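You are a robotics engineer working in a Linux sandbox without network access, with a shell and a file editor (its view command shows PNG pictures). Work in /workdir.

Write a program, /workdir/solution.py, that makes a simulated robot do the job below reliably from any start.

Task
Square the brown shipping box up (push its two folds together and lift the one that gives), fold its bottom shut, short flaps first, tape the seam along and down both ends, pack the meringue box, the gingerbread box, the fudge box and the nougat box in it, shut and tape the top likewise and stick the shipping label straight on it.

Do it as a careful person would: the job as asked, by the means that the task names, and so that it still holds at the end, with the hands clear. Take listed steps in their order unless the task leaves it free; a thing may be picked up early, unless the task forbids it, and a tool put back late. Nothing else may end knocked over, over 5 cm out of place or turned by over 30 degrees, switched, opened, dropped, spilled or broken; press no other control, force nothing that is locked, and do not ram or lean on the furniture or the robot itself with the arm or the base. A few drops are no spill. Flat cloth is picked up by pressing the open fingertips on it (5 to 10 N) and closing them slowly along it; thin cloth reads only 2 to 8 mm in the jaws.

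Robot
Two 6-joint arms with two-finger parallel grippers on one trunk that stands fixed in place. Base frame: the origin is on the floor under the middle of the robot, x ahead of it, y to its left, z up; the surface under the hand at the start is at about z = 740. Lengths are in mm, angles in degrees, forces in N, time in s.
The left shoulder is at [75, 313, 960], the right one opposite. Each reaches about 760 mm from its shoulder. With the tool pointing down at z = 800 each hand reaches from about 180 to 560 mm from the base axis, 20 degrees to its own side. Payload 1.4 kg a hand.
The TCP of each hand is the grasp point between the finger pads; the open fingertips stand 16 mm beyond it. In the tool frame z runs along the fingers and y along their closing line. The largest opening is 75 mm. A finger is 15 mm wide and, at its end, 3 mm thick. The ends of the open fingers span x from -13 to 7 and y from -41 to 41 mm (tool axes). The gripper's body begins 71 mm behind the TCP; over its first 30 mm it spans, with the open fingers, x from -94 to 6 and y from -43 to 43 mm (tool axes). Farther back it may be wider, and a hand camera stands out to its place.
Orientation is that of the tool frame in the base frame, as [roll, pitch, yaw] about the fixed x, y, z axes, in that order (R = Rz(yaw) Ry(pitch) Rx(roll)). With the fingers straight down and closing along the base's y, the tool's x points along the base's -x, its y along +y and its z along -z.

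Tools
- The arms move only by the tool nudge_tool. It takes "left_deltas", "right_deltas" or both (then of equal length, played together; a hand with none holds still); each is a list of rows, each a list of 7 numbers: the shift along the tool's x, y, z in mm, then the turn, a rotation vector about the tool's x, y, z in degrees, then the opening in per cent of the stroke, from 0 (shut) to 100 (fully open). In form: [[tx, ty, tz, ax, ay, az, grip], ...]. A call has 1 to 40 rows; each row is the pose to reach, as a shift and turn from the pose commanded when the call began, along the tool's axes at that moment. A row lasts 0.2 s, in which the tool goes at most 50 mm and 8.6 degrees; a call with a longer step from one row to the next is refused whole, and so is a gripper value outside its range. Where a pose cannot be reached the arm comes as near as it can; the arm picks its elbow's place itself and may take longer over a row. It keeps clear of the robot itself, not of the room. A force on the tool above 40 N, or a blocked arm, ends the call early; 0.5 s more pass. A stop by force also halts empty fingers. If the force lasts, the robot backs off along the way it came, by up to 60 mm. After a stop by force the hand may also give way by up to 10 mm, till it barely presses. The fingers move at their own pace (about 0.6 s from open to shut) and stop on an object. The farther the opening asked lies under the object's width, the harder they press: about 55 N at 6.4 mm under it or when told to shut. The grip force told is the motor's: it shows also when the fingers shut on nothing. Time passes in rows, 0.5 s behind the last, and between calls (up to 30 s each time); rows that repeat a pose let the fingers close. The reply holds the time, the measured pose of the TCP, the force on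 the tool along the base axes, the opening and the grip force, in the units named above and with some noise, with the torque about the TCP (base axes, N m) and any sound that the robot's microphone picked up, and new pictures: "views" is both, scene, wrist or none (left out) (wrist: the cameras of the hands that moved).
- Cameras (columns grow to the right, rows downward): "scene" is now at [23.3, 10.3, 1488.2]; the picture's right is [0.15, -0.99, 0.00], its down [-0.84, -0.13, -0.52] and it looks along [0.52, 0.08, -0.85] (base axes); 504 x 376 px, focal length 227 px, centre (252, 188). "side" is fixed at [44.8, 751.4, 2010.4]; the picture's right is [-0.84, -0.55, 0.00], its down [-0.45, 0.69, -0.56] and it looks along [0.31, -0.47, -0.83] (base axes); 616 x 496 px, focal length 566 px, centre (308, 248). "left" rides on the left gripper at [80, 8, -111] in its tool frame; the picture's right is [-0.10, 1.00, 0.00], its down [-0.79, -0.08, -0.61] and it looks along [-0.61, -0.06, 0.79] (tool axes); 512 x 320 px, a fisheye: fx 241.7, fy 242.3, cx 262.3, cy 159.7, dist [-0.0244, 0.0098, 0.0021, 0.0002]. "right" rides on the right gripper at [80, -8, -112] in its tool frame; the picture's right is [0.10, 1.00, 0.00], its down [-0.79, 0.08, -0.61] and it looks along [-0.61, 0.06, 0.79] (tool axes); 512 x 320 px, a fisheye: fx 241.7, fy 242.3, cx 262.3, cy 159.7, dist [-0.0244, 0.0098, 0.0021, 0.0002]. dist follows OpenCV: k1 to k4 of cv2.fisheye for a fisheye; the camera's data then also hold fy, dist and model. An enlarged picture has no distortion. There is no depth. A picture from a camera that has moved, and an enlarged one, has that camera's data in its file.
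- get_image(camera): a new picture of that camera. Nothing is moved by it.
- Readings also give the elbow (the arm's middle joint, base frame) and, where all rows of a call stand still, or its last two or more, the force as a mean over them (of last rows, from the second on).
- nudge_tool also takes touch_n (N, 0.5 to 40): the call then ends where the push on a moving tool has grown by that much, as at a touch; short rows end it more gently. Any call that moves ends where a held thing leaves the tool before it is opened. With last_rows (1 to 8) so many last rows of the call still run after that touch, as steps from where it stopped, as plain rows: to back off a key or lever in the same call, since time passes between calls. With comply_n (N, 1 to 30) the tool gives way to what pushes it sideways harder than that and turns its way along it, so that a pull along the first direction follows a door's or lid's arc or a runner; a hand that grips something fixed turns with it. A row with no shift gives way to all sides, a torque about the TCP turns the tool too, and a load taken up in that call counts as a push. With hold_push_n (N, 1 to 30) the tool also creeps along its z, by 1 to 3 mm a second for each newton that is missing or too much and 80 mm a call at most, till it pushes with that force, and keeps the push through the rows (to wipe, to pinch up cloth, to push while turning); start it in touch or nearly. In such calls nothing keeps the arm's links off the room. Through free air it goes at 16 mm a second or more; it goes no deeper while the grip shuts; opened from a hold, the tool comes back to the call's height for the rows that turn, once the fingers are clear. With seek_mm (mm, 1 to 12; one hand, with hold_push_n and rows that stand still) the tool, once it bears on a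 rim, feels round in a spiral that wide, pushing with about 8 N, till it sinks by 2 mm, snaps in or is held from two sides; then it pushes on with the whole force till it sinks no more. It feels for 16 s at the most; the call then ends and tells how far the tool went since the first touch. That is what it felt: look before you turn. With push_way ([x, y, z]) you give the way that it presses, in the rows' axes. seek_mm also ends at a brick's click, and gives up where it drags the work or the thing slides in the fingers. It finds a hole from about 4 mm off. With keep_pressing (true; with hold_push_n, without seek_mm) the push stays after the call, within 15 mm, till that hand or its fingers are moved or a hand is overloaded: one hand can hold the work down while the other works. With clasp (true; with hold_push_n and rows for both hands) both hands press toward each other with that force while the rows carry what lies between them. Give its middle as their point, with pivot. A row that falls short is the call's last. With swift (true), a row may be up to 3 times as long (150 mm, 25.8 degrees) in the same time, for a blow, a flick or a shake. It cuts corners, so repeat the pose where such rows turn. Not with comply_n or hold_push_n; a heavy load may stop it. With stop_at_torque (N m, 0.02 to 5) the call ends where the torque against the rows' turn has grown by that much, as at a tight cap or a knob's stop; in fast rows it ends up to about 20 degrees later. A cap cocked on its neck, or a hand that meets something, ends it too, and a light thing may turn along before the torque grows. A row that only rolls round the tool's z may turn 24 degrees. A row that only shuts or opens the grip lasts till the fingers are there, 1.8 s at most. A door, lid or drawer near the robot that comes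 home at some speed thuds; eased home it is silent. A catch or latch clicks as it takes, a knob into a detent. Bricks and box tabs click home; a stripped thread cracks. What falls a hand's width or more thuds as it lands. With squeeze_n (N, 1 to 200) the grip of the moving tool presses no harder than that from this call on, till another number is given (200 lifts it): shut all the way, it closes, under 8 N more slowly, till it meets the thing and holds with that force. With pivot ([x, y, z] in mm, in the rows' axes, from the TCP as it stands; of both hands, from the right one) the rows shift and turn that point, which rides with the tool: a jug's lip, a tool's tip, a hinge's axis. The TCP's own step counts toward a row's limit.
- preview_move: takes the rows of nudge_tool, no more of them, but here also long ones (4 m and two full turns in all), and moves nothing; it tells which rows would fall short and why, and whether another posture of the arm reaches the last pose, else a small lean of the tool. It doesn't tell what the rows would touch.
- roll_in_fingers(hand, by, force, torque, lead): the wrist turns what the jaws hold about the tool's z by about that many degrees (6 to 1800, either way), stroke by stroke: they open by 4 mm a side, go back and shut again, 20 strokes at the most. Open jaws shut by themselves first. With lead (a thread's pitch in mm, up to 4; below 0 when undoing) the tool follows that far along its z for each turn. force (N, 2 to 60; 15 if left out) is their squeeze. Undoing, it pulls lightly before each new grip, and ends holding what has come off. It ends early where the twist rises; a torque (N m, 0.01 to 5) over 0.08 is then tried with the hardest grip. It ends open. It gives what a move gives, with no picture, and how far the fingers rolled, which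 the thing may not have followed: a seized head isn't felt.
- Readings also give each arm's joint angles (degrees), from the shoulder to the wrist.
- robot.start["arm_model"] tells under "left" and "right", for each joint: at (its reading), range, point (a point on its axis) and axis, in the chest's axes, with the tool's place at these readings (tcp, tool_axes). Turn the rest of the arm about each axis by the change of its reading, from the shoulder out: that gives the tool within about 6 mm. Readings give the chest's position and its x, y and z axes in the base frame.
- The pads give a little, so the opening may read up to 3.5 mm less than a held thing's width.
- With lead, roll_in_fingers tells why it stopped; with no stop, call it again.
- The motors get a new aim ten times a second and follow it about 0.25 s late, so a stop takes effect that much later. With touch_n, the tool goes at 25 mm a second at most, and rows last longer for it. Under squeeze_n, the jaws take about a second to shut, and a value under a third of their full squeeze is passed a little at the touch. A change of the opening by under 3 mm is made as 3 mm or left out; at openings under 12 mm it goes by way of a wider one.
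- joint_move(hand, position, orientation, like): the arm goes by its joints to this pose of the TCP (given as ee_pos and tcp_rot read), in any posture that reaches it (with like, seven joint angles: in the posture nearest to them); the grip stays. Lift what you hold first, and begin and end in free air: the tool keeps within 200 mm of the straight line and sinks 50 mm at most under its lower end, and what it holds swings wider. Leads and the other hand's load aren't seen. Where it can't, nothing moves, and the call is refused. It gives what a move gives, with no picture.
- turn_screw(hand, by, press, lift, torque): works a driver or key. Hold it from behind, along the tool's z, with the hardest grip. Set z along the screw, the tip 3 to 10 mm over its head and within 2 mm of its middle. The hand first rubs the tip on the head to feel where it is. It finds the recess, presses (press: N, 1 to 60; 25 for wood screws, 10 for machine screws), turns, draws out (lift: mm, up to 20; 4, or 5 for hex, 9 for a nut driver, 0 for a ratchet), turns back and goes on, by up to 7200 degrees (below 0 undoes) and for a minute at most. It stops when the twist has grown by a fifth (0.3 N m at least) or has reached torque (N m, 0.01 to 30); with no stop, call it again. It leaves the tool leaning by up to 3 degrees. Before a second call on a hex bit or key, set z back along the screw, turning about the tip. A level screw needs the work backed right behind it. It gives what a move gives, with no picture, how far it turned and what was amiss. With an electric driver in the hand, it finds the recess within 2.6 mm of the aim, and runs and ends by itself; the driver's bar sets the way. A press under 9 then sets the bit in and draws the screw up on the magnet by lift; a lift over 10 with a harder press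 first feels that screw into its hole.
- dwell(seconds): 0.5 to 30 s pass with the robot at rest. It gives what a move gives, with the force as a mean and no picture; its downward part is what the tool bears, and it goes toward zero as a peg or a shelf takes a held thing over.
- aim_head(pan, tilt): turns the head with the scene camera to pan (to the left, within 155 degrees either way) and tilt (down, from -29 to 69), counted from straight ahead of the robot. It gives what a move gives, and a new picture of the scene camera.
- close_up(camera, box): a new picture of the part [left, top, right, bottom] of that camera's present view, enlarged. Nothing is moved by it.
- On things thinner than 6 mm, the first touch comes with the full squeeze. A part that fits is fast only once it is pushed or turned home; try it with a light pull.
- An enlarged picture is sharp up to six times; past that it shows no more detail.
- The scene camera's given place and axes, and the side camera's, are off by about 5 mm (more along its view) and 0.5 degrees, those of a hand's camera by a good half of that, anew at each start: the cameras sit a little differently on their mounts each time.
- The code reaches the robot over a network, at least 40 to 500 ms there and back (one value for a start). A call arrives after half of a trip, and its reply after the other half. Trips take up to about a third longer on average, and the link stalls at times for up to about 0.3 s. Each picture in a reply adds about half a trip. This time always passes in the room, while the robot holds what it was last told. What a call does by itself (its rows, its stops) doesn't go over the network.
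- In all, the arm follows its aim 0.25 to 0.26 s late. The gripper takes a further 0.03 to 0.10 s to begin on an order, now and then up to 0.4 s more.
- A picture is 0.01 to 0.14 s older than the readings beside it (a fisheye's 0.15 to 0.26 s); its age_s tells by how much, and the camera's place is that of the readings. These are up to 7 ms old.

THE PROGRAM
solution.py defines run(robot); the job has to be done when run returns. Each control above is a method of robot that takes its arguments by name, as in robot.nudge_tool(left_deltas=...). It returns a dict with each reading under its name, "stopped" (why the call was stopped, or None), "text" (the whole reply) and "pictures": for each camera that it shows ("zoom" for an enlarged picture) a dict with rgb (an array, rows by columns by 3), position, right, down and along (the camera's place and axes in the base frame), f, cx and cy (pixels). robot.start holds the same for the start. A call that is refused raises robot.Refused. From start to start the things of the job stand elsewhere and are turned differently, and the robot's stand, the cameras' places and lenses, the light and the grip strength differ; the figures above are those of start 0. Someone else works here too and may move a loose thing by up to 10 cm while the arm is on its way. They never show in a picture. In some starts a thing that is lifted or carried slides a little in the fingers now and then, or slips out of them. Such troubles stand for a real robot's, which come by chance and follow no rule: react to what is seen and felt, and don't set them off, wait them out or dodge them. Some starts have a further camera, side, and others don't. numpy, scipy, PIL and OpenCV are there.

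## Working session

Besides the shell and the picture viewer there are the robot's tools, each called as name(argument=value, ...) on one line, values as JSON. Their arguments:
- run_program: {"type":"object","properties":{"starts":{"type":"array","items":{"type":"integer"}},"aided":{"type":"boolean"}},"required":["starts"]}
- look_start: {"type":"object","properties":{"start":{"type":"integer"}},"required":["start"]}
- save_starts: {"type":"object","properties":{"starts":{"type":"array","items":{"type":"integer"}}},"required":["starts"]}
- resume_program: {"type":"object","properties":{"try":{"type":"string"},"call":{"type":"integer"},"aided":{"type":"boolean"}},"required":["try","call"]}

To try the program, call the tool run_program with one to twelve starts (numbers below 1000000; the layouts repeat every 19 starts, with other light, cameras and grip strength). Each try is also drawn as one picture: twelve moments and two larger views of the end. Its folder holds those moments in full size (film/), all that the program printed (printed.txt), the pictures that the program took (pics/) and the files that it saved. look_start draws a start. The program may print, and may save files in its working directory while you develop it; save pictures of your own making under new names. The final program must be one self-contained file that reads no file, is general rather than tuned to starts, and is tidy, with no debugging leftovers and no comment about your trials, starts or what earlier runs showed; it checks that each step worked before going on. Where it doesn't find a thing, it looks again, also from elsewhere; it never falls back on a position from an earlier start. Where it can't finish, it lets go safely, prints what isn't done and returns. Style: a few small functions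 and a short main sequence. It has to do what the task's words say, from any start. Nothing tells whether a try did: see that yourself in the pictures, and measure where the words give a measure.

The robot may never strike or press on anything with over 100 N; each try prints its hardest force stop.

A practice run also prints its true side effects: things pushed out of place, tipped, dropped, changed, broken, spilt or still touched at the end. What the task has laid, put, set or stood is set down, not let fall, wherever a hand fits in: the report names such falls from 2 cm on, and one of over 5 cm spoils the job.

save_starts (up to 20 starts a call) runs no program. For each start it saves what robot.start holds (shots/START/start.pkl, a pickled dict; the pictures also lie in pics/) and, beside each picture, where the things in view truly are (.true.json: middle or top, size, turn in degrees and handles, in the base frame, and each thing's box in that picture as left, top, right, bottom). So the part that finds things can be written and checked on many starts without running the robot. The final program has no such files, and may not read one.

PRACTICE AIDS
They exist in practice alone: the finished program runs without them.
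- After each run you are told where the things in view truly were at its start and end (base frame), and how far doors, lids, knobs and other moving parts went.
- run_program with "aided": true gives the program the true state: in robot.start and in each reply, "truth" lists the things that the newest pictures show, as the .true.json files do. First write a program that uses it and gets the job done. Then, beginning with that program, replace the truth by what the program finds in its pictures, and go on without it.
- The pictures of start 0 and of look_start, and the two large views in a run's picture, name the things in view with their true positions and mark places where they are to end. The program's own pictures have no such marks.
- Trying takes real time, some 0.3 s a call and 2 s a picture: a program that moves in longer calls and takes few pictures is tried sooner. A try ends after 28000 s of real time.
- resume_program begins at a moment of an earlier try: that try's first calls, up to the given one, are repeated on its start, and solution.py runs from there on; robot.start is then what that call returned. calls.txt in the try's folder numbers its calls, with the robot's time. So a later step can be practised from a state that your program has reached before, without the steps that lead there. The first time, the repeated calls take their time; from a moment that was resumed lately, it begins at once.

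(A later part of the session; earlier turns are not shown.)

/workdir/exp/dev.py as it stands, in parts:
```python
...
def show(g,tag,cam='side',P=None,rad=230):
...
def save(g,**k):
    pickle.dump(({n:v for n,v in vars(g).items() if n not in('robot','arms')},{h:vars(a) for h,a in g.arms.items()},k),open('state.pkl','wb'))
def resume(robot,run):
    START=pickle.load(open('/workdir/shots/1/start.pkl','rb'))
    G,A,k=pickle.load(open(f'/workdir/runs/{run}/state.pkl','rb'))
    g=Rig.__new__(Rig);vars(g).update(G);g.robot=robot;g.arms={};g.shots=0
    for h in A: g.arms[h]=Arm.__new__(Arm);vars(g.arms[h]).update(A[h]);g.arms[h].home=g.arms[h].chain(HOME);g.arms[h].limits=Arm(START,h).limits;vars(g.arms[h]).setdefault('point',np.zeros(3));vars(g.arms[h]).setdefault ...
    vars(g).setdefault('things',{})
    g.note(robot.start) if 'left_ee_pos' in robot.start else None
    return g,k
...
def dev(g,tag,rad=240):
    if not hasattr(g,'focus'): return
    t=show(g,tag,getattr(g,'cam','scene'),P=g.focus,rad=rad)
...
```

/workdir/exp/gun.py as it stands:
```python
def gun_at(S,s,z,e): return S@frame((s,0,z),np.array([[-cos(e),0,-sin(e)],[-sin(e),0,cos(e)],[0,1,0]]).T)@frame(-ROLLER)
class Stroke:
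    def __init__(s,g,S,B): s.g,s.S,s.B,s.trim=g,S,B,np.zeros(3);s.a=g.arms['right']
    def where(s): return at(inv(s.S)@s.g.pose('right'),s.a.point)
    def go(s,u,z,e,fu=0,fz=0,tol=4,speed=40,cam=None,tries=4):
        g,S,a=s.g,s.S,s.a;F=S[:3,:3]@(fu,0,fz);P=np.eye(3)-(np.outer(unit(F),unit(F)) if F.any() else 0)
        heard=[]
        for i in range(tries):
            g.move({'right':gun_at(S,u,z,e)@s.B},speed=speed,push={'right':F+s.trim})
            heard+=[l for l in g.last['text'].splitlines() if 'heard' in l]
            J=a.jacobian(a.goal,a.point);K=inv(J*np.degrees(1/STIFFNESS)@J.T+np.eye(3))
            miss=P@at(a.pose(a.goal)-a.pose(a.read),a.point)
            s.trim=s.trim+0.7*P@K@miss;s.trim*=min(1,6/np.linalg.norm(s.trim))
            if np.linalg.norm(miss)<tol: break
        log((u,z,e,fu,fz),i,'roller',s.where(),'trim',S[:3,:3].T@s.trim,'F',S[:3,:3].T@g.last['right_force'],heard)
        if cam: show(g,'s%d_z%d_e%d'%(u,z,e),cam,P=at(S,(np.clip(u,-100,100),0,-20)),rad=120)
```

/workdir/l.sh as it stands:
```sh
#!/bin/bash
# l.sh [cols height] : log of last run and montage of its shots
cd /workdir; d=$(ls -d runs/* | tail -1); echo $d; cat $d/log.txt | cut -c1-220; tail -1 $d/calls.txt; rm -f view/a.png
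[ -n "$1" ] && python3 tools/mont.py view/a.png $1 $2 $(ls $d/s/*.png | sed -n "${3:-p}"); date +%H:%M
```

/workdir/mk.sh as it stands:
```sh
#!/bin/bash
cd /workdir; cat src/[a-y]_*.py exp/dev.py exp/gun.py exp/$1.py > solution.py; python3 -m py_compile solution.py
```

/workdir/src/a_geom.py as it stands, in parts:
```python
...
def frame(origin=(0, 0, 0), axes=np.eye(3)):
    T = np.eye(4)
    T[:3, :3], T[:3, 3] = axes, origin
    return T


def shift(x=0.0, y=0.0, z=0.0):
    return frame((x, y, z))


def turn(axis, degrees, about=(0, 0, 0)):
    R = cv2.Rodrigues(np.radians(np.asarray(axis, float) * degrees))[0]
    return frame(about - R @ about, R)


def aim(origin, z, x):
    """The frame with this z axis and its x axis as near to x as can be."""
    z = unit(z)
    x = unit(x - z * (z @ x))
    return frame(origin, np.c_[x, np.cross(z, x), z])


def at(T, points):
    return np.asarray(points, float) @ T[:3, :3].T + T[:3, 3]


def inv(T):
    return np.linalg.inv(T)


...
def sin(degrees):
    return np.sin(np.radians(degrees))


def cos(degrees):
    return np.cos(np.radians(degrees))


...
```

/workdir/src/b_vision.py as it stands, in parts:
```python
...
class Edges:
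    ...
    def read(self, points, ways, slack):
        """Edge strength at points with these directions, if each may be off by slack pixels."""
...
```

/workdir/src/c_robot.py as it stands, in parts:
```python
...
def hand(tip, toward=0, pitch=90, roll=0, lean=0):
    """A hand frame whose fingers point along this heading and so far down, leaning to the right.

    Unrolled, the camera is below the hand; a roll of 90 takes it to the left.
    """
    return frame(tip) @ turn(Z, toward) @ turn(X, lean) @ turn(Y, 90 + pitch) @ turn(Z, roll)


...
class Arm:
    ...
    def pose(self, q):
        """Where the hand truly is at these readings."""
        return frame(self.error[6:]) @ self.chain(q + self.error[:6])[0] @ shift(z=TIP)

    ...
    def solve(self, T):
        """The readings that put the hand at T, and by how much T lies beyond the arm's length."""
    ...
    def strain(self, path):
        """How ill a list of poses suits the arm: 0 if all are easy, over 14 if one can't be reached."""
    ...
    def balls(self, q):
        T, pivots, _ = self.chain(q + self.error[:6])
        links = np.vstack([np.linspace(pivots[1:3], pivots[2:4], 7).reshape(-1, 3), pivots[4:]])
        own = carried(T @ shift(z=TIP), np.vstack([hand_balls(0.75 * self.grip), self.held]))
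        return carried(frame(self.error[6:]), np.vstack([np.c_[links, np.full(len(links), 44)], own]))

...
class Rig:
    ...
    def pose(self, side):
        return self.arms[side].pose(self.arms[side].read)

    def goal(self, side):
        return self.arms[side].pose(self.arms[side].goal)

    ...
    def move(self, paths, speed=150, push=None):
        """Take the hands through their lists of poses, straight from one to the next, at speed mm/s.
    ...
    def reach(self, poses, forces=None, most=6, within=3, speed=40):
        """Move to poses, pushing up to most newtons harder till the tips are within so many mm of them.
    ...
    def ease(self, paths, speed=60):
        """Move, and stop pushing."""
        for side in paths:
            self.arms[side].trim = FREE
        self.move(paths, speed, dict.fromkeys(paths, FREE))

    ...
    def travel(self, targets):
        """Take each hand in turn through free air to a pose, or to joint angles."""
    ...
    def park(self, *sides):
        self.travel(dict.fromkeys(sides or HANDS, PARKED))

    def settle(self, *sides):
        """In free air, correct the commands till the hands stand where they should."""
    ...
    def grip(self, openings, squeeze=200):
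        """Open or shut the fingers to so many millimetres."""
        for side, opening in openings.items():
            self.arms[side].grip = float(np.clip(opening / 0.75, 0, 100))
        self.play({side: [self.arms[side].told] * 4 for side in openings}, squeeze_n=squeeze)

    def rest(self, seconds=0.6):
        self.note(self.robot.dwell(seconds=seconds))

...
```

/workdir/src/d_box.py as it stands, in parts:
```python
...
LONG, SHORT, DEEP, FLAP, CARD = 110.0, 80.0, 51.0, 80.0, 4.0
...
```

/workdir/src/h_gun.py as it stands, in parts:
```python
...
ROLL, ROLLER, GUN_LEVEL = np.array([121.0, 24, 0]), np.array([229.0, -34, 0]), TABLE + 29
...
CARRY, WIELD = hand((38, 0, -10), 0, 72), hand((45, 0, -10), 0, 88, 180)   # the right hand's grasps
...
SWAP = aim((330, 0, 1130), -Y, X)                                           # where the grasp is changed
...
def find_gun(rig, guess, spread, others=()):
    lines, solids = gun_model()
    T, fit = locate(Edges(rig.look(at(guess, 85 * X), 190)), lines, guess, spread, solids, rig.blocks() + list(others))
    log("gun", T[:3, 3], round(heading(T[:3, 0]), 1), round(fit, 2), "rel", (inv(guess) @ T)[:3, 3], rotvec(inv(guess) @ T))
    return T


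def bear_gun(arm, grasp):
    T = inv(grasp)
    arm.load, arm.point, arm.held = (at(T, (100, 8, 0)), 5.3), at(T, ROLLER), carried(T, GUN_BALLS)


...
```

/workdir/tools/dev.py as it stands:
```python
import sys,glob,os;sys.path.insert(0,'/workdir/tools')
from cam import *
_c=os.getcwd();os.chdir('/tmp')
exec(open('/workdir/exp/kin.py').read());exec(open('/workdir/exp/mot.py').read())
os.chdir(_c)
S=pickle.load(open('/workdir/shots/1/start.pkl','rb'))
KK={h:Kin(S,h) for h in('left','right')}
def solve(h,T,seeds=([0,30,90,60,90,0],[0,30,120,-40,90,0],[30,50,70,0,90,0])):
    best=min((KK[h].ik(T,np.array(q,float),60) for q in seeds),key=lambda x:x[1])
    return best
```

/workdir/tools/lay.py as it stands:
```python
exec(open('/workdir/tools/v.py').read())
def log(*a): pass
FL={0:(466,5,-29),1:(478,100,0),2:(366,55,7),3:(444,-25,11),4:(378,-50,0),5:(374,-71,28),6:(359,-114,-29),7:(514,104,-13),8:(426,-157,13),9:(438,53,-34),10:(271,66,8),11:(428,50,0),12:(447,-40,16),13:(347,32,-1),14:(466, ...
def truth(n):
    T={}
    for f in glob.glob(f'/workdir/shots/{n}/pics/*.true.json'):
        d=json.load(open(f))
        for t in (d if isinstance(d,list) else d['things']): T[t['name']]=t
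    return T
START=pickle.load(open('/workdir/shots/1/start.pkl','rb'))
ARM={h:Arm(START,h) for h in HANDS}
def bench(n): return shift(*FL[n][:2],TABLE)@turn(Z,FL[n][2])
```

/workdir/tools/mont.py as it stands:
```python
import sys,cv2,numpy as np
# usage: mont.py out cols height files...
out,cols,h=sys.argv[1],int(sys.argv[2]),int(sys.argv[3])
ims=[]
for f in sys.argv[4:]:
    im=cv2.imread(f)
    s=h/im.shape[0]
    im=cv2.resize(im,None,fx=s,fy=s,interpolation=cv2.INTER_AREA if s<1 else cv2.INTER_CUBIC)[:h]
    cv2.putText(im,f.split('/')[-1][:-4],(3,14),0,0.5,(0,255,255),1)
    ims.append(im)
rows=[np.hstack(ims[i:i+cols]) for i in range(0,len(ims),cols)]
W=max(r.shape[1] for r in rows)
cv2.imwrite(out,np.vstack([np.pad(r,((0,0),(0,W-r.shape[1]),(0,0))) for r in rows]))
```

resume_program(try="070_start1", call=271, aided=true)

```text
start 1: the program ran to its end; ended at 666 s after 72 calls; force stops 0; side effects: order gun is still touched; picture: runs/071_start1/film.png
truly, at the start (base frame, mm): meringue box middle [409.0, 337.0, 761.0], turned -169.0 degrees; brown shipping box inside top [433.0, 180.0, 823.0], turned -90.0 degrees; gingerbread box middle [401.0, 509.0, 757.0], turned -46.0 degrees; fudge box middle [491.0, -370.0, 755.0], turned 93.0 degrees; nougat box middle [379.0, -408.0, 754.0], turned 130.0 degrees; shipping label middle [583.0, 400.0, 815.0], turned -90.0 degrees; short toadstool stem middle [448.0, -570.0, 777.0], turned -90.0 degrees; tall toadstool stem middle [498.0, -620.0, 788.0], turned -90.0 degrees; chocolate fir middle [548.0, -570.0, 795.0], turned -90.0 degrees; red tape gun middle [486.0, -204.0, 769.0], turned -2.0 degrees; short toadstool stem middle [448.0, -670.0, 777.0], turned -90.0 degrees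; chocolate fir middle [548.0, -620.0, 795.0], turned -90.0 degrees; cake pillar middle [598.0, -570.0, 801.0], turned -90.0 degrees; drying block middle [523.0, -645.0, 754.0], turned -90.0 degrees; chocolate fir middle [548.0, -670.0, 795.0], turned -90.0 degrees; cake pillar middle [598.0, -620.0, 801.0], turned -90.0 degrees
truly, at the end (base frame, mm): brown shipping box middle [439.0, -46.0, 871.0], turned -36.0 degrees; meringue box middle [409.0, 338.0, 761.0], turned -168.0 degrees; brown shipping box inside top [487.0, 20.0, 916.0], turned -36.0 degrees; gingerbread box middle [401.0, 509.0, 757.0], turned -46.0 degrees; fudge box middle [491.0, -370.0, 755.0], turned 93.0 degrees; nougat box middle [379.0, -408.0, 754.0], turned 130.0 degrees; shipping label middle [583.0, 400.0, 815.0], turned -90.0 degrees; red tape gun middle [421.0, -11.0, 1122.0], turned -17.0 degrees; brown shipping box front bottom flap middle [455.0, -24.0, 952.0], turned to 41.9 degrees (shut 90.0, open 0.0); brown shipping box left bottom flap middle [430.0, 62.0, 920.0], turned to 87.1 degrees (shut 90.0, open 0.0); brown shipping box back bottom flap middle [517.0, 60.0, 947.0], turned to 52.3 degrees (shut 90.0, open 0.0); brown shipping box right bottom flap middle [545.0, -22.0, 920.0], turned to 87.5 degrees (shut 90.0, open 0.0); brown shipping box left wall middle [398.0, 86.0, 871.0], turned to 89.6 degrees (shut 90.0, open 0.0); brown shipping box back wall middle [536.0, 86.0, 871.0], turned to 90.4 degrees (shut 90.0, open 0.0); brown shipping box right wall middle [578.0, -46.0, 871.0], turned to 89.6 degrees (shut 90.0, open 0.0); brown shipping box front top flap middle [440.0, -45.0, 780.0], turned to 1.1 degrees (shut 90.0, open 0.0)
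truly, parts that move: brown shipping box front bottom flap turns from 90 (shut) to 0 (open) degrees: 0.5 at the start, -1.5 to 72.5 on the way, 41.9 at the end; brown shipping box left bottom flap turns from 90 (shut) to 0 (open) degrees: 80.8 at the start, 80.7 to 90 on the way, 87.1 at the end; brown shipping box right bottom flap turns from 90 (shut) to 0 (open) degrees: 80.9 at the start, 80.7 to 90 on the way, 87.5 at the end; brown shipping box back bottom flap turns from 90 (shut) to 0 (open) degrees: 0.4 at the start, -0.2 to 90.3 on the way, 52.3 at the end; brown shipping box left wall turns from 90 (shut) to 0 (open) degrees: 89.9 at the start, 89.2 to 90.7 on the way, 89.6 at the end; brown shipping box right wall turns from 90 (shut) to 0 (open) degrees: 89.9 at the start, 89.2 to 90.7 on the way, 89.6 at the end; brown shipping box back wall turns from 90 (shut) to 0 (open) degrees: 90.1 at the start, 89.3 to 90.8 on the way, 90.4 at the end; brown shipping box front top flap turns from 90 (shut) to 0 (open) degrees: 0.9 at the start, -2.5 to 2.1 on the way, 1.1 at the end
```

```bash
cd /workdir; ./l.sh 5 280 | sed 's/|.*| tips/ tips/' | cut -c1-200
```

```text
runs/071_start1
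gun [ 386.  -220.2  769. ] -1.9 0.83 rel [ 1.  -0.2  0. ] [ 0.   0.  -1.9]
lifted  tips [ 254.5  474.  1004.2] [ 411.3 -223.1  877.2]
      {'centre': [470.0, -204.0, 885.0], 'yaw': -2.0, 'tilt': 1, 'foot_top_z': [853.0, 918.0], 'handles': [[376.0, -217.0, 888.0]]} Fr [-0.7, -2.2, -8.2] 21.8
by  tips [ 328.2  -10.8 1128.4] [ 368.2   11.1 1130.1]
      {'centre': [426.0, 9.0, 1150.0], 'yaw': 2.0, 'tilt': 89, 'foot_top_z': [1087.0, 1212.0], 'handles': [[333.0, 6.0, 1132.0]]} Fr [-4.3, -1.8, -5.7] 21.8
both  tips [ 328.4  -10.9 1132.3] [ 368.3   11.3 1129.5]
      {'centre': [426.0, 9.0, 1149.0], 'yaw': 2.0, 'tilt': 89, 'foot_top_z': [1086.0, 1213.0], 'handles': [[332.0, 6.0, 1132.0]]} Fr [-5.1, -3.4, -4.9] 21.8
[-2.   2.9  2.1  1. ]
passed  tips [ 329.7   -9.3 1127.8] [ 348.4  -50.1 1124.9]
      {'centre': [426.0, 9.0, 1142.0], 'yaw': 2.0, 'tilt': 90, 'foot_top_z': [1077.0, 1207.0], 'handles': [[332.0, 6.0, 1126.0]]} Fr [5.4, 3.0, 0.9] 51.8
by  tips [ 329.3   -9.3 1123.8] [ 375.1   10.9 1126.8]
      {'centre': [426.0, 9.0, 1138.0], 'yaw': 2.0, 'tilt': 90, 'foot_top_z': [1072.0, 1203.0], 'handles': [[332.0, 6.0, 1122.0]]} Fr [6.6, 2.8, -1.2] 51.8
both  tips [ 328.8   -9.3 1127. ] [ 374.5   10.7 1122. ]
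      {'centre': [425.0, 9.0, 1143.0], 'yaw': 2.0, 'tilt': 90, 'foot_top_z': [1081.0, 1206.0], 'handles': [[331.0, 6.0, 1126.0]]} Fr [5.6, 1.6, 0.2] 21.8
[0.7 4.7 0.2 1. ]
passed  tips [ 328.9   53.  1120.2] [ 374.6   11.3 1130.4]
      {'centre': [425.0, 9.0, 1151.0], 'yaw': 2.0, 'tilt': 90, 'foot_top_z': [1087.0, 1215.0], 'handles': [[331.0, 6.0, 1133.0]]} Fr [1.6, 1.8, -1.2] 21.8
wield  tips [252.  471.1 995.7] [ 373.9   11.3 1128.9]
      {'centre': [424.0, 10.0, 1149.0], 'yaw': 2.0, 'tilt': 90, 'foot_top_z': [1086.0, 1212.0], 'handles': [[331.0, 7.0, 1131.0]]} Fr [1.2, -0.5, -2.4] 21.8
gun [ 328.4    2.6 1130.5] 2.2 0.81 rel [-0.6  1.1 -1.5] [ 2.1  2.1 -0.7]
UNREACH 1 right travel [  33.1   11.7   69.6   71.9   56.1 -139. ] 0
tilted  tips [251.9 471.7 996.5] [ 367.    -8.9 1115.3]
      {'centre': [421.0, -11.0, 1122.0], 'yaw': -17.0, 'tilt': 47, 'foot_top_z': [1014.0, 1229.0], 'handles': [[328.0, 4.0, 1138.0]]} Fr [-8.5, -3.4, -12.0] 21.8
gun [ 329.1   -3.2 1134.4] -17.2 0.8 rel [ 3.3  0.4 -0.4] [-1.8  0.5  0.5]
343 666.1 s close_up
11:16
```

View /workdir/view/a.png

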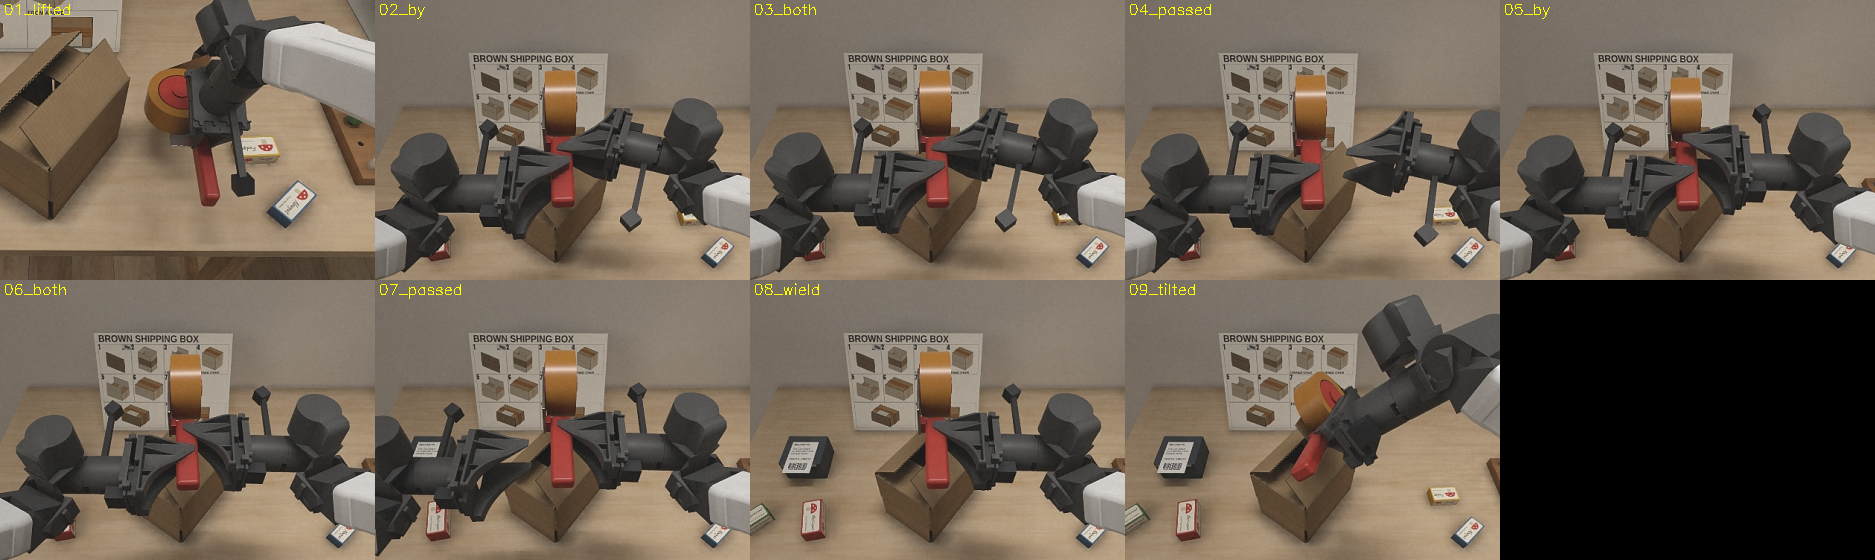

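```bash
cd /workdir
cat > src/i_tape.py <<'E'

# ---------------------------------------------------------------- taping

# A seam frame lies on the middle of the seam: x toward the end nearer the robot, z up.
END, RIM = LONG + CARD, 12.0     # where the end walls are, and the roller's radius


def taping(seam, s, z, slope):
    """The gun's frame with its roller at (s, z) and its handle rising at this slope behind it."""
    return seam @ aim((s, 0, z), Y, (cos(slope), 0, -sin(slope))) @ turn(Z, 0) @ frame(-ROLLER)


def hold_shut(rig, seat):
    """Press both long flaps down with the left hand's two fingers."""
    holder = seat @ hand((0, 72, DEEP + CARD), -90, 45)
    aside = frame(-5 * seat[:3, 0])
    rig.grip({"left": 72})
    rig.travel({"left": aside @ shift(z=85) @ holder})
    rig.settle("left")
    rig.move({"left": aside @ shift(z=45) @ holder}, speed=40)
    rig.move({"left": shift(z=20) @ holder}, speed=40, push={"left": -10 * Z})
    dev(rig, "half")
    rig.arms["left"].grip = 82
    rig.reach({"left": holder}, {"left": -15 * Z}, most=4)
    dev(rig, "shut")


def tape(rig, seat, grasp):
    seam = seat @ shift(z=DEEP + CARD) @ turn(Z, 90)

    def roll(s, z, slope, ahead=0, down=0, within=4, speed=40):
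        rig.reach({"right": gun_at(seam, s, z, slope) @ grasp}, {"right": seam[:3, :3] @ (ahead, 0, -down)},
                  within=within, speed=speed)
        a = rig.arms["right"]
        log((s, z, slope, ahead, down), at(inv(seam) @ rig.pose("right"), a.point), "trim", seam[:3, :3].T @ a.trim,
            "L", at(inv(seam), rig.pose("left")[:3, 3]), [l for l in rig.last["text"].splitlines() if "heard" in l])

    wall = END + RIM
    rig.travel({"right": gun_at(seam, -wall - 35, 10, 97) @ grasp})
    hold_shut(rig, seat)
    roll(-wall - 14, -70, 97, within=2)
    roll(-wall - 1, -70, 97)
    for z in (-70, -55, -40, -25, -12):
        roll(-wall, z, 97, 8, speed=25)
    show(rig, "wall1", "side", P=at(seam, (-100, 0, -20)), rad=150)
    roll(-wall, -6, 97, 6)
    roll(-wall - 1, -6, 97, 0.01)
    roll(-wall - 2, 20, 97, within=3)
    roll(-99, 18, 97, within=2)
    for down in (2, 5, 8):
        roll(-99, RIM, 97, 0, down, within=2)
    for s, slope in ((-85, 92), (-55, 83), (-20, 72)):
        roll(s, RIM, slope, 0, 8)
    dev(rig, "mid")
    rig.ease({"left": [rig.goal("left"), shift(z=25) @ rig.goal("left") @ shift(z=-40)]})
    rig.park("left")
    for s, slope in ((15, 62), (50, 55), (80, 50), (100, 47)):
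        roll(s, RIM, slope, 0, 8)
    dev(rig, "top")
    rig.grip({"left": 0})
    presser = seat @ hand((68, 25, DEEP + CARD + 2), -150, 40, -45)
    rig.travel({"left": shift(z=45) @ presser})
    rig.settle("left")
    rig.move({"left": presser}, speed=40)
    rig.reach({"left": presser}, {"left": -20 * Z}, most=4)
    dev(rig, "press")
    roll(106, RIM, 47, 0, 6)
    roll(106, RIM + 1, 47, 0, 0.01)
    roll(wall + 8, RIM + 2, 47, within=3)
    roll(wall + 6, -15, 47, within=2)
    for ahead in (2, 5, 8):
        roll(wall, -15, 47, -ahead, within=2)
    show(rig, "wall2", "side", P=at(seam, (100, 0, -20)), rad=150)
    for z in (-30, -45, -60):
        roll(wall, z, 47, -8, speed=25)
    dev(rig, "down")
    for slope in (52, 57, 62, 67):
        roll(wall, -60, slope, -6)
        show(rig, "e%d" % slope, "side", P=at(seam, (100, 0, -20)), rad=150)
    roll(wall + 30, -60, 60)
    roll(wall + 30, 40, 60)
    rig.ease({"left": [presser, shift(z=45) @ presser]})
    rig.park("left")
    dev(rig, "off")
E
cat > exp/e35.py <<'E'
def run(robot):
    g,k=resume(robot,'071_start1');g.focus=np.array([450,20,900.]);g.cam='scene'
    seat,B=k['seat'],k['B']
    g.travel({'right':SWAP@B});g.settle('right');g.rest()
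    T=find_gun(g,g.pose('right')@inv(B),(6,3,6,0,8,2));B=inv(T)@g.pose('right');bear_gun(g.arms['right'],B)
    tape(g,seat,B)
    g.travel({'right':turn(Z,-40,(60,-300,0))@SWAP@B})
    show(g,'end','scene',P=seat[:3,3],rad=130);show(g,'endS','side',P=seat[:3,3],rad=130)
    save(g,seat=seat,B=B,home=k['home'])
E
./mk.sh e35
python3 - <<'E'
exec(open('/workdir/tools/lay.py').read());exec(open('/workdir/exp/gun.py').read())
L,R=ARM.values();bear_gun(R,WIELD);L.grip=0
def gap(a,b):
    A=L.balls(L.solve(a)[0]);B=R.balls(R.solve(b)[0]);return round((np.linalg.norm(A[:,None,:3]-B[:,:3],axis=2)-A[:,3:]-B[:,3]).min())
for x,y,z,yaw in ((475,16,871,54),(480,-40,871,57),(480,20,795,55),(480,-40,795,57),(480,-110,795,57)):
    seat=shift(x,y,z)@turn(Z,yaw);S=seat@shift(z=55)@turn(Z,90)
    P=seat @ hand((68, 25, DEEP + CARD + 2), -150, 40, -45);H=seat @ hand((0, 72, DEEP + CARD), -90, 45)
    keys=[(-161,10,97),(-140,-70,97),(-99,12,97),(-20,12,72),(100,12,47),(134,14,47),(126,-60,47),(126,-60,67),(156,-60,60),(156,40,60)]
    G=[gun_at(S,*k)@WIELD for k in keys]
    print([round(R.strain(g)) for g in G],round(L.strain(P)),round(L.strain(H)),gap(H,G[3]),[gap(P,g) for g in G[4:]])
E
```

```text
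[0, 0, 0, 0, 0, 27, 20, 0, 13, 13] 0 0 39 [29, 18, 9, 45, 19, 31]
[0, 0, 0, 0, 0, 21, 15, 0, 7, 7] 0 0 39 [59, 57, 58, 49, 61, 56]
[0, 0, 0, 0, 0, 22, 15, 0, 8, 8] 0 0 39 [25, 7, 33, 49, 35, 26]
[0, 0, 0, 0, 0, 21, 17, 0, 7, 7] 0 0 39 [59, 53, 71, 49, 72, 64]
[0, 0, 0, 0, 0, 21, 22, 0, 10, 7] 0 0 39 [59, 78, 71, 49, 72, 78]
```

resume_program(try="071_start1", call=343, aided=true)

```text
start 1: the program ran to its end; ended at 907 s after 145 calls; force stops 0; side effects: order gun is still touched; picture: runs/072_start1/film.png
truly, at the start (base frame, mm): meringue box middle [409.0, 337.0, 761.0], turned -169.0 degrees; brown shipping box inside top [433.0, 180.0, 823.0], turned -90.0 degrees; gingerbread box middle [401.0, 509.0, 757.0], turned -46.0 degrees; fudge box middle [491.0, -370.0, 755.0], turned 93.0 degrees; nougat box middle [379.0, -408.0, 754.0], turned 130.0 degrees; shipping label middle [583.0, 400.0, 815.0], turned -90.0 degrees; short toadstool stem middle [448.0, -570.0, 777.0], turned -90.0 degrees; tall toadstool stem middle [498.0, -620.0, 788.0], turned -90.0 degrees; chocolate fir middle [548.0, -570.0, 795.0], turned -90.0 degrees; red tape gun middle [486.0, -204.0, 769.0], turned -2.0 degrees; short toadstool stem middle [448.0, -670.0, 777.0], turned -90.0 degrees; chocolate fir middle [548.0, -620.0, 795.0], turned -90.0 degrees; cake pillar middle [598.0, -570.0, 801.0], turned -90.0 degrees; drying block middle [523.0, -645.0, 754.0], turned -90.0 degrees; chocolate fir middle [548.0, -670.0, 795.0], turned -90.0 degrees; cake pillar middle [598.0, -620.0, 801.0], turned -90.0 degrees
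truly, at the end (base frame, mm): brown shipping box middle [440.0, -48.0, 871.0], turned -36.0 degrees; meringue box middle [409.0, 338.0, 761.0], turned -168.0 degrees; brown shipping box inside top [488.0, 18.0, 916.0], turned -36.0 degrees; gingerbread box middle [401.0, 509.0, 757.0], turned -46.0 degrees; fudge box middle [491.0, -370.0, 755.0], turned 93.0 degrees; nougat box middle [379.0, -408.0, 754.0], turned 130.0 degrees; shipping label middle [583.0, 400.0, 815.0], turned -90.0 degrees; red tape gun middle [534.0, -294.0, 1154.0], turned -37.0 degrees; brown shipping box right bottom flap middle [546.0, -24.0, 918.0], turned to 89.8 degrees (shut 90.0, open 0.0); brown shipping box front bottom flap middle [464.0, -15.0, 922.0], turned to 90.1 degrees (shut 90.0, open 0.0); brown shipping box right wall middle [579.0, -49.0, 871.0], turned to 89.5 degrees (shut 90.0, open 0.0); brown shipping box back bottom flap middle [513.0, 50.0, 922.0], turned to 90.1 degrees (shut 90.0, open 0.0); brown shipping box left bottom flap middle [431.0, 59.0, 918.0], turned to 89.8 degrees (shut 90.0, open 0.0); label feeder middle [609.0, 400.0, 777.0], turned -90.0 degrees; brown shipping box front top flap middle [440.0, -47.0, 780.0], turned to 2.0 degrees (shut 90.0, open 0.0); brown shipping box right top flap middle [578.0, -49.0, 784.0], turned to 0.3 degrees (shut 90.0, open 0.0)
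truly, parts that move: brown shipping box front top flap turns from 90 (shut) to 0 (open) degrees: 1.1 at the start, -1.8 to 2 on the way, 2 at the end; brown shipping box front bottom flap turns from 90 (shut) to 0 (open) degrees: 41.9 at the start, 41.9 to 90.3 on the way, 90.1 at the end; brown shipping box right wall turns from 90 (shut) to 0 (open) degrees: 89.6 at the start, 89.5 to 89.6 on the way, 89.5 at the end; brown shipping box right bottom flap turns from 90 (shut) to 0 (open) degrees: 87.5 at the start, 87.5 to 90 on the way, 89.8 at the end; brown shipping box right top flap turns from 90 (shut) to 0 (open) degrees: 0.4 at the start, 0.3 to 0.4 on the way, 0.3 at the end; brown shipping box left bottom flap turns from 90 (shut) to 0 (open) degrees: 87.1 at the start, 87.1 to 90 on the way, 89.8 at the end; brown shipping box back bottom flap turns from 90 (shut) to 0 (open) degrees: 52.3 at the start, 52.3 to 90.3 on the way, 90.1 at the end; brown shipping box left wall turns from 90 (shut) to 0 (open) degrees: 89.6 at the start, 89.5 to 89.6 on the way, 89.5 at the end
```

```bash
cd /workdir; ./l.sh 5 270 | sed 's/| box.*| tips.*//' | cut -c1-200
```

```text
runs/072_start1
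gun [ 326.3    1.8 1133.2] 2.1 0.8 rel [-1.9  2.4 -1.3] [-0.   1.8 -1.1]
route right 7 (np.float64(1.130787317484959), 24) 83.93559834311372 20.026146957450692
half | bbf=77 btf=1 bw=90 fbf=70 ftf=1 lbf=89 lw=90 rbf=89 | in None None 
      {'centre': [663.0, -118.0, 1074.0], 'yaw': 148.0, 'tilt': 90, 'foot_top_z': [915.0, 1234.0], 'handles': [[657.0, -113.0, 1169.0]]} Fr [-9.9, -2.6, -6.9] 21.8
shut | bbf=90 btf=2 bw=90 fbf=90 lbf=90 lw=90 rbf=90 | in None None 
      {'centre': [663.0, -117.0, 1075.0], 'yaw': 147.0, 'tilt': 90, 'foot_top_z': [916.0, 1235.0], 'handles': [[657.0, -112.0, 1170.0]]} Fr [-9.6, -2.4, -6.1] 21.8
(-140.0, -70, 97, 0, 0) [-138.9    0.8  -69.3] trim [-0.4 -1.8 -0.6] L [78.4  2.4 -2. ] []
(-127.0, -70, 97, 0, 0) [-127.9   -0.7  -72.4] trim [-0.1 -0.5  1.2] L [78.9  2.4 -2.7] []
(-126.0, -70, 97, 8, 0) [-118.4   -1.   -71.2] trim [-0.  -0.2  1.4] L [78.9  2.  -2.7] []
(-126.0, -55, 97, 8, 0) [-117.3   -1.3  -58.5] trim [0.  0.3 1.9] L [78.9  2.  -2.7] []
(-126.0, -40, 97, 8, 0) [-117.2   -1.2  -41.1] trim [-0.   0.6  2.1] L [78.9  2.  -2.7] ['heard: rip']
(-126.0, -25, 97, 8, 0) [-117.2   -1.1  -25.9] trim [-0.   0.9  2.3] L [78.6  1.2 -2.4] []
(-126.0, -12, 97, 8, 0) [-116.9   -0.9  -13.7] trim [0.  1.1 2.5] L [78.6  1.2 -2.4] ['heard: rip']
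wall1 | bbf=90 bw=90 fbf=90 ftf=-1 lbf=90 lw=90 rbf=90 | in [490.0, 23.0, 916.0] -36.0 
      {'centre': [639.0, -94.0, 1048.0], 'yaw': 143.0, 'tilt': 90, 'foot_top_z': [889.0, 1207.0], 'handles': [[633.0, -90.0, 1143.0]]} Fr [5.7, -4.6, -9.4] 21.8
(-126.0, -6, 97, 6, 0) [-117.4   -1.1   -2.6] trim [-0.   1.1  2.2] L [78.6  1.2 -2.4] []
(-127.0, -6, 97, 0.01, 0) [-120.3    1.6    5.2] trim [-0.  -4.6 -3.9] L [78.3  1.2 -2.9] []
(-128.0, 20, 97, 0, 0) [-124.1    1.6   18.1] trim [-0.7 -4.8 -3.5] L [77.9  1.2 -2.6] []
(-99, 18, 97, 0, 0) [-99.4  -3.9  15.4] trim [0.5 1.  0.6] L [78.1  1.1 -3.1] []
(-99, 12.0, 97, 0, 2) [-96.4   0.    9.2] trim [-0.2  1.2 -0. ] L [77.7  1.1 -2.8] []
(-99, 12.0, 97, 0, 5) [-97.4   0.8   8.8] trim [-0.2  1.1 -0. ] L [77.7  1.1 -2.8] []
(-99, 12.0, 97, 0, 8) [-97.4   1.1   7.6] trim [-0.3  0.9 -0. ] L [77.7  1.1 -2.8] []
(-85, 12.0, 92, 0, 8) [-87.6   1.9   6.8] trim [ 0.9 -1.9 -0. ] L [77.3  0.3 -2.6] []
(-55, 12.0, 83, 0, 8) [-49.6   0.2   6.3] trim [-0.5 -2.4 -0. ] L [77.   0.3 -2.3] []
(-20, 12.0, 72, 0, 8) [-23.5   1.5   5. ] trim [ 0.1 -3.2 -0. ] L [77.   0.3 -2.3] []
mid | bbf=90 btf=4 bw=90 fbf=90 ftf=-2 lbf=90 lw=90 rbf=90 | in None None 
      {'centre': [507.0, 3.0, 1086.0], 'yaw': -37.0, 'tilt': 90, 'foot_top_z': [920.0, 1251.0], 'handles': [[468.0, 32.0, 1167.0]]} Fr [6.0, 1.4, 3.0] 21.8
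(15, 12.0, 62, 0, 8) [18.8 -0.5  5.1] trim [-1.8 -3.8 -0. ] L [ 450.7 -237.2   76.9] []
(50, 12.0, 55, 0, 8) [46.   2.9  4.8] trim [-0.9 -5.1 -0. ] L [ 450.6 -237.6   77.3] []
(80, 12.0, 50, 0, 8) [84.2 -2.2  4.3] trim [-2.4 -4.4  0. ] L [ 450.8 -238.1   77.8] []
(100, 12.0, 47, 0, 8) [96.6  2.4  3.7] trim [-1. -5. -0.] L [ 450.7 -238.4   78.2] ['heard: rip']
top | bbf=90 bw=90 fbf=90 lbf=90 lw=90 rbf=90 | in [490.0, 21.0, 916.0] -36.0 
      {'centre': [360.0, 111.0, 1071.0], 'yaw': -36.0, 'tilt': 89, 'foot_top_z': [918.0, 1223.0], 'handles': [[296.0, 158.0, 1124.0]]} Fr [0.1, -4.6, 1.0] 21.8
UNREACH 1 left travel [ 11.2  64.2  12.7  96.2  41.4 -35.4] 5.671735365707832
press | bbf=90 bw=90 fbf=90 lbf=90 lw=90 rbf=90 rw=90 | in [488.0, 18.0, 916.0] -36.0 
      {'centre': [354.0, 117.0, 1071.0], 'yaw': -35.0, 'tilt': 90, 'foot_top_z': [918.0, 1223.0], 'handles': [[290.0, 161.0, 1124.0]]} Fr [-2.3, -2.5, 1.1] 21.8
STOP None ['right hand out of reach, approached as far as the arm can: row 1 (row 1: the arm would meet the other arm; short by 3.0 mm and 0.0 degrees)']
(106, 12.0, 47, 0, 6) [102.4   0.3   4.8] trim [-0.9 -5.   0. ] L [  9.9 -77.   -5. ] []
STOP None ['right hand out of reach, approached as far as the arm can: row 1 (row 1: the arm would meet the other arm; short by 20.0 mm and 3.0 degrees)']
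(106, 13.0, 47, 0, 0.01) [102.4   0.3   4.8] trim [-0.9 -5.   0. ] L [ 10.2 -76.8  -5. ] []
STOP None ['right hand out of reach, approached as far as the arm can: row 1 (row 1: the arm would meet the other arm; short by 18.0 mm and 3.0 degrees)']
(134.0, 14.0, 47, 0, 0) [102.4   0.3   4.8] trim [-0.8 -4.9  0. ] L [ 10.  -77.   -4.6] []
STOP None ['right hand out of reach, approached as far as the arm can: row 1 (row 1: the arm would meet the other arm; short by 11.0 mm and 2.0 degrees)']
(132.0, -15, 47, 0, 0) [102.4   0.3   4.8] trim [-0.7 -4.8  0.1] L [ 10.  -77.   -4.6] []
STOP None ['right hand out of reach, approached as far as the arm can: row 1 (row 1: the arm would meet the other arm; short by 11.0 mm and 2.0 degrees)']
(126.0, -15, 47, -2, 0) [103.3   0.2   4.8] trim [-0.  -4.8  0.1] L [ 10.  -77.   -4.6] []
STOP None ['right hand out of reach, approached as far as the arm can: row 1 (row 1: the arm would meet the other arm; short by 9.0 mm and 2.0 degrees)']
(126.0, -15, 47, -5, 0) [103.    0.4   4.8] trim [ 0.  -4.8  0.1] L [  9.9 -76.7  -4.4] []
STOP None ['right hand out of reach, approached as far as the arm can: row 1 (row 1: the arm would meet the other arm; short by 8.0 mm and 2.0 degrees)']
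(126.0, -15, 47, -8, 0) [102.7   0.4   5.1] trim [ 0.  -4.7  0.1] L [  9.7 -76.8  -4.8] []
wall2 | bbf=90 btf=-1 bw=90 fbf=90 lbf=90 lw=90 rbf=90 rw=90 | in [488.0, 18.0, 916.0] -36.0 
      {'centre': [354.0, 117.0, 1071.0], 'yaw': -35.0, 'tilt': 90, 'foot_top_z': [918.0, 1223.0], 'handles': [[290.0, 162.0, 1124.0]]} Fr [0.6, -0.5, -0.1] 21.8
STOP None ['right hand out of reach, approached as far as the arm can: row 1 (row 1: the arm would meet the other arm; short by 4.0 mm and 1.0 degrees)']
(126.0, -30, 47, -8, 0) [102.7   0.4   5.1] trim [ 0.  -4.7  0. ] L [  9.7 -76.8  -4.8] []
STOP None ['right hand out of reach, approached as far as the arm can: row 1 (row 1: the arm would meet the other arm; short by 5.0 mm and 1.0 degrees)']
(126.0, -45, 47, -8, 0) [102.6   0.9   4.3] trim [ 0.  -4.6  0. ] L [  9.7 -76.8  -4.8] []
STOP None ['right hand out of reach, approached as far as the arm can: row 1 (row 1: the arm would meet the other arm; short by 4.0 mm and 1.0 degrees)']
(126.0, -60, 47, -8, 0) [102.6   0.9   4.3] trim [ 0.  -4.6  0. ] L [ 10.1 -76.6  -4.8] []
down | bbf=90 btf=-1 bw=90 fbf=90 lbf=90 lw=90 rbf=90 rw=90 | in [488.0, 18.0, 916.0] -36.0 
      {'centre': [354.0, 117.0, 1071.0], 'yaw': -35.0, 'tilt': 90, 'foot_top_z': [918.0, 1223.0], 'handles': [[289.0, 162.0, 1124.0]]} Fr [0.4, 0.2, -0.1] 21.8
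STOP None ['right hand out of reach, approached as far as the arm can: row 1 (row 1: the arm would meet the other arm; short by 5.0 mm and 1.0 degrees)']
(126.0, -60, 52, -6, 0) [102.6   0.9   4.3] trim [-0.  -4.6  0. ] L [ 10.1 -76.6  -4.8] []
e52 | bbf=90 btf=-1 bw=90 fbf=90 lbf=90 lw=90 rbf=90 rw=90 | in [488.0, 18.0, 916.0] -36.0 
      {'centre': [354.0, 117.0, 1071.0], 'yaw': -35.0, 'tilt': 90, 'foot_top_z': [918.0, 1223.0], 'handles': [[289.0, 162.0, 1124.0]]} Fr [0.8, -0.9, 0.0] 21.8
STOP None ['right hand out of reach, approached as far as the arm can: row 1 (row 1: the arm would meet the other arm; short by 7.0 mm and 2.0 degrees)']
(126.0, -60, 57, -6, 0) [101.6   1.    4.3] trim [-0.  -4.7  0. ] L [  9.8 -76.8  -4.4] []
e57 | bbf=90 btf=-1 bw=90 fbf=90 lbf=90 lw=90 rbf=90 rw=90 | in [488.0, 18.0, 916.0] -36.0 
      {'centre': [354.0, 117.0, 1071.0], 'yaw': -35.0, 'tilt': 90, 'foot_top_z': [918.0, 1223.0], 'handles': [[289.0, 162.0, 1124.0]]} Fr [0.0, 0.5, 0.1] 21.8
STOP None ['right hand out of reach, approached as far as the arm can: row 1 (row 1: the arm would meet the other arm; short by 8.0 mm and 2.0 degrees)']
(126.0, -60, 62, -6, 0) [100.4   1.1   4.5] trim [-0.  -4.8 -0.1] L [  9.9 -76.7  -4.3] []
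e62 | bbf=90 btf=-1 bw=90 fbf=90 lbf=90 lw=90 rbf=90 rw=90 | in [488.0, 18.0, 916.0] -36.0 
      {'centre': [354.0, 117.0, 1071.0], 'yaw': -35.0, 'tilt': 90, 'foot_top_z': [918.0, 1223.0], 'handles': [[289.0, 162.0, 1124.0]]} Fr [-0.3, -0.4, 0.1] 21.8
STOP None ['right hand out of reach, approached as far as the arm can: row 1 (row 1: the arm would meet the other arm; short by 6.0 mm and 1.0 degrees)']
(126.0, -60, 67, -6, 0) [100.5   0.8   4.9] trim [-0.  -4.9 -0.1] L [  9.9 -76.7  -4.3] []
e67 | bbf=90 btf=-1 bw=90 fbf=90 lbf=90 lw=90 rbf=90 rw=90 | in [488.0, 18.0, 916.0] -36.0 
      {'centre': [354.0, 117.0, 1071.0], 'yaw': -35.0, 'tilt': 90, 'foot_top_z': [919.0, 1223.0], 'handles': [[289.0, 162.0, 1124.0]]} Fr [-0.4, -0.6, -1.1] 21.8
STOP None ['right hand out of reach, approached as far as the arm can: row 1 (row 1: the arm would meet the other arm; short by 6.0 mm and 1.0 degrees)']
(156.0, -60, 60, 0, 0) [101.4   0.7   4.9] trim [-0.  -5.  -0.2] L [  9.9 -76.7  -4.3] []
STOP stopped in row 4 (right hand): the arm was blocked; the commanded pose is now the measured one []
STOP None ['right hand out of reach, approached as far as the arm can: row 2 (row 2: the arm would meet the other arm; short by 22.0 mm and 4.0 degrees)']
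(156.0, 40, 60, 0, 0) [147.6  55.2 -27.2] trim [ 0.5 -5.1  3.1] L [  8.9 -76.6   1.2] []
UNREACH 2 left 1 [ 11.2  59.2  25.3  88.6  41.4 -35.4]
UNREACH 3 left 6 [ 11.2  64.2  12.7  96.2  41.4 -35.4]
off | bbf=90 bw=90 fbf=90 ftf=2 lbf=90 lw=90 rbf=90 | in [488.0, 18.0, 916.0] -36.0 
      {'centre': [323.0, 115.0, 1035.0], 'yaw': -53.0, 'tilt': 77, 'foot_top_z': [869.0, 1200.0], 'handles': [[278.0, 163.0, 1103.0]]} Fr [-0.3, 1.0, -0.9] 21.8
route right 16 (0, 27) -0.5323245762846227 110.86769730780608
end | bbf=90 fbf=90 ftf=2 lbf=90 rbf=90 rw=90 | in [488.0, 18.0, 916.0] -36.0 
      {'centre': [534.0, -294.0, 1154.0], 'yaw': -37.0, 'tilt': 91, 'foot_top_z': [1088.0, 1219.0], 'handles': [[460.0, -237.0, 1135.0]]} Fr [-7.6, 0.8, -4.9] 21.8
endS | bbf=90 fbf=90 ftf=2 lbf=90 rbf=90 rw=90 | in [488.0, 18.0, 916.0] -36.0 
      {'centre': [534.0, -294.0, 1154.0], 'yaw': -37.0, 'tilt': 91, 'foot_top_z': [1088.0, 1220.0], 'handles': [[461.0, -237.0, 1135.0]]} Fr [-7.6, 0.8, -4.9] 21.8
488 906.5 s close_up
11:26
```

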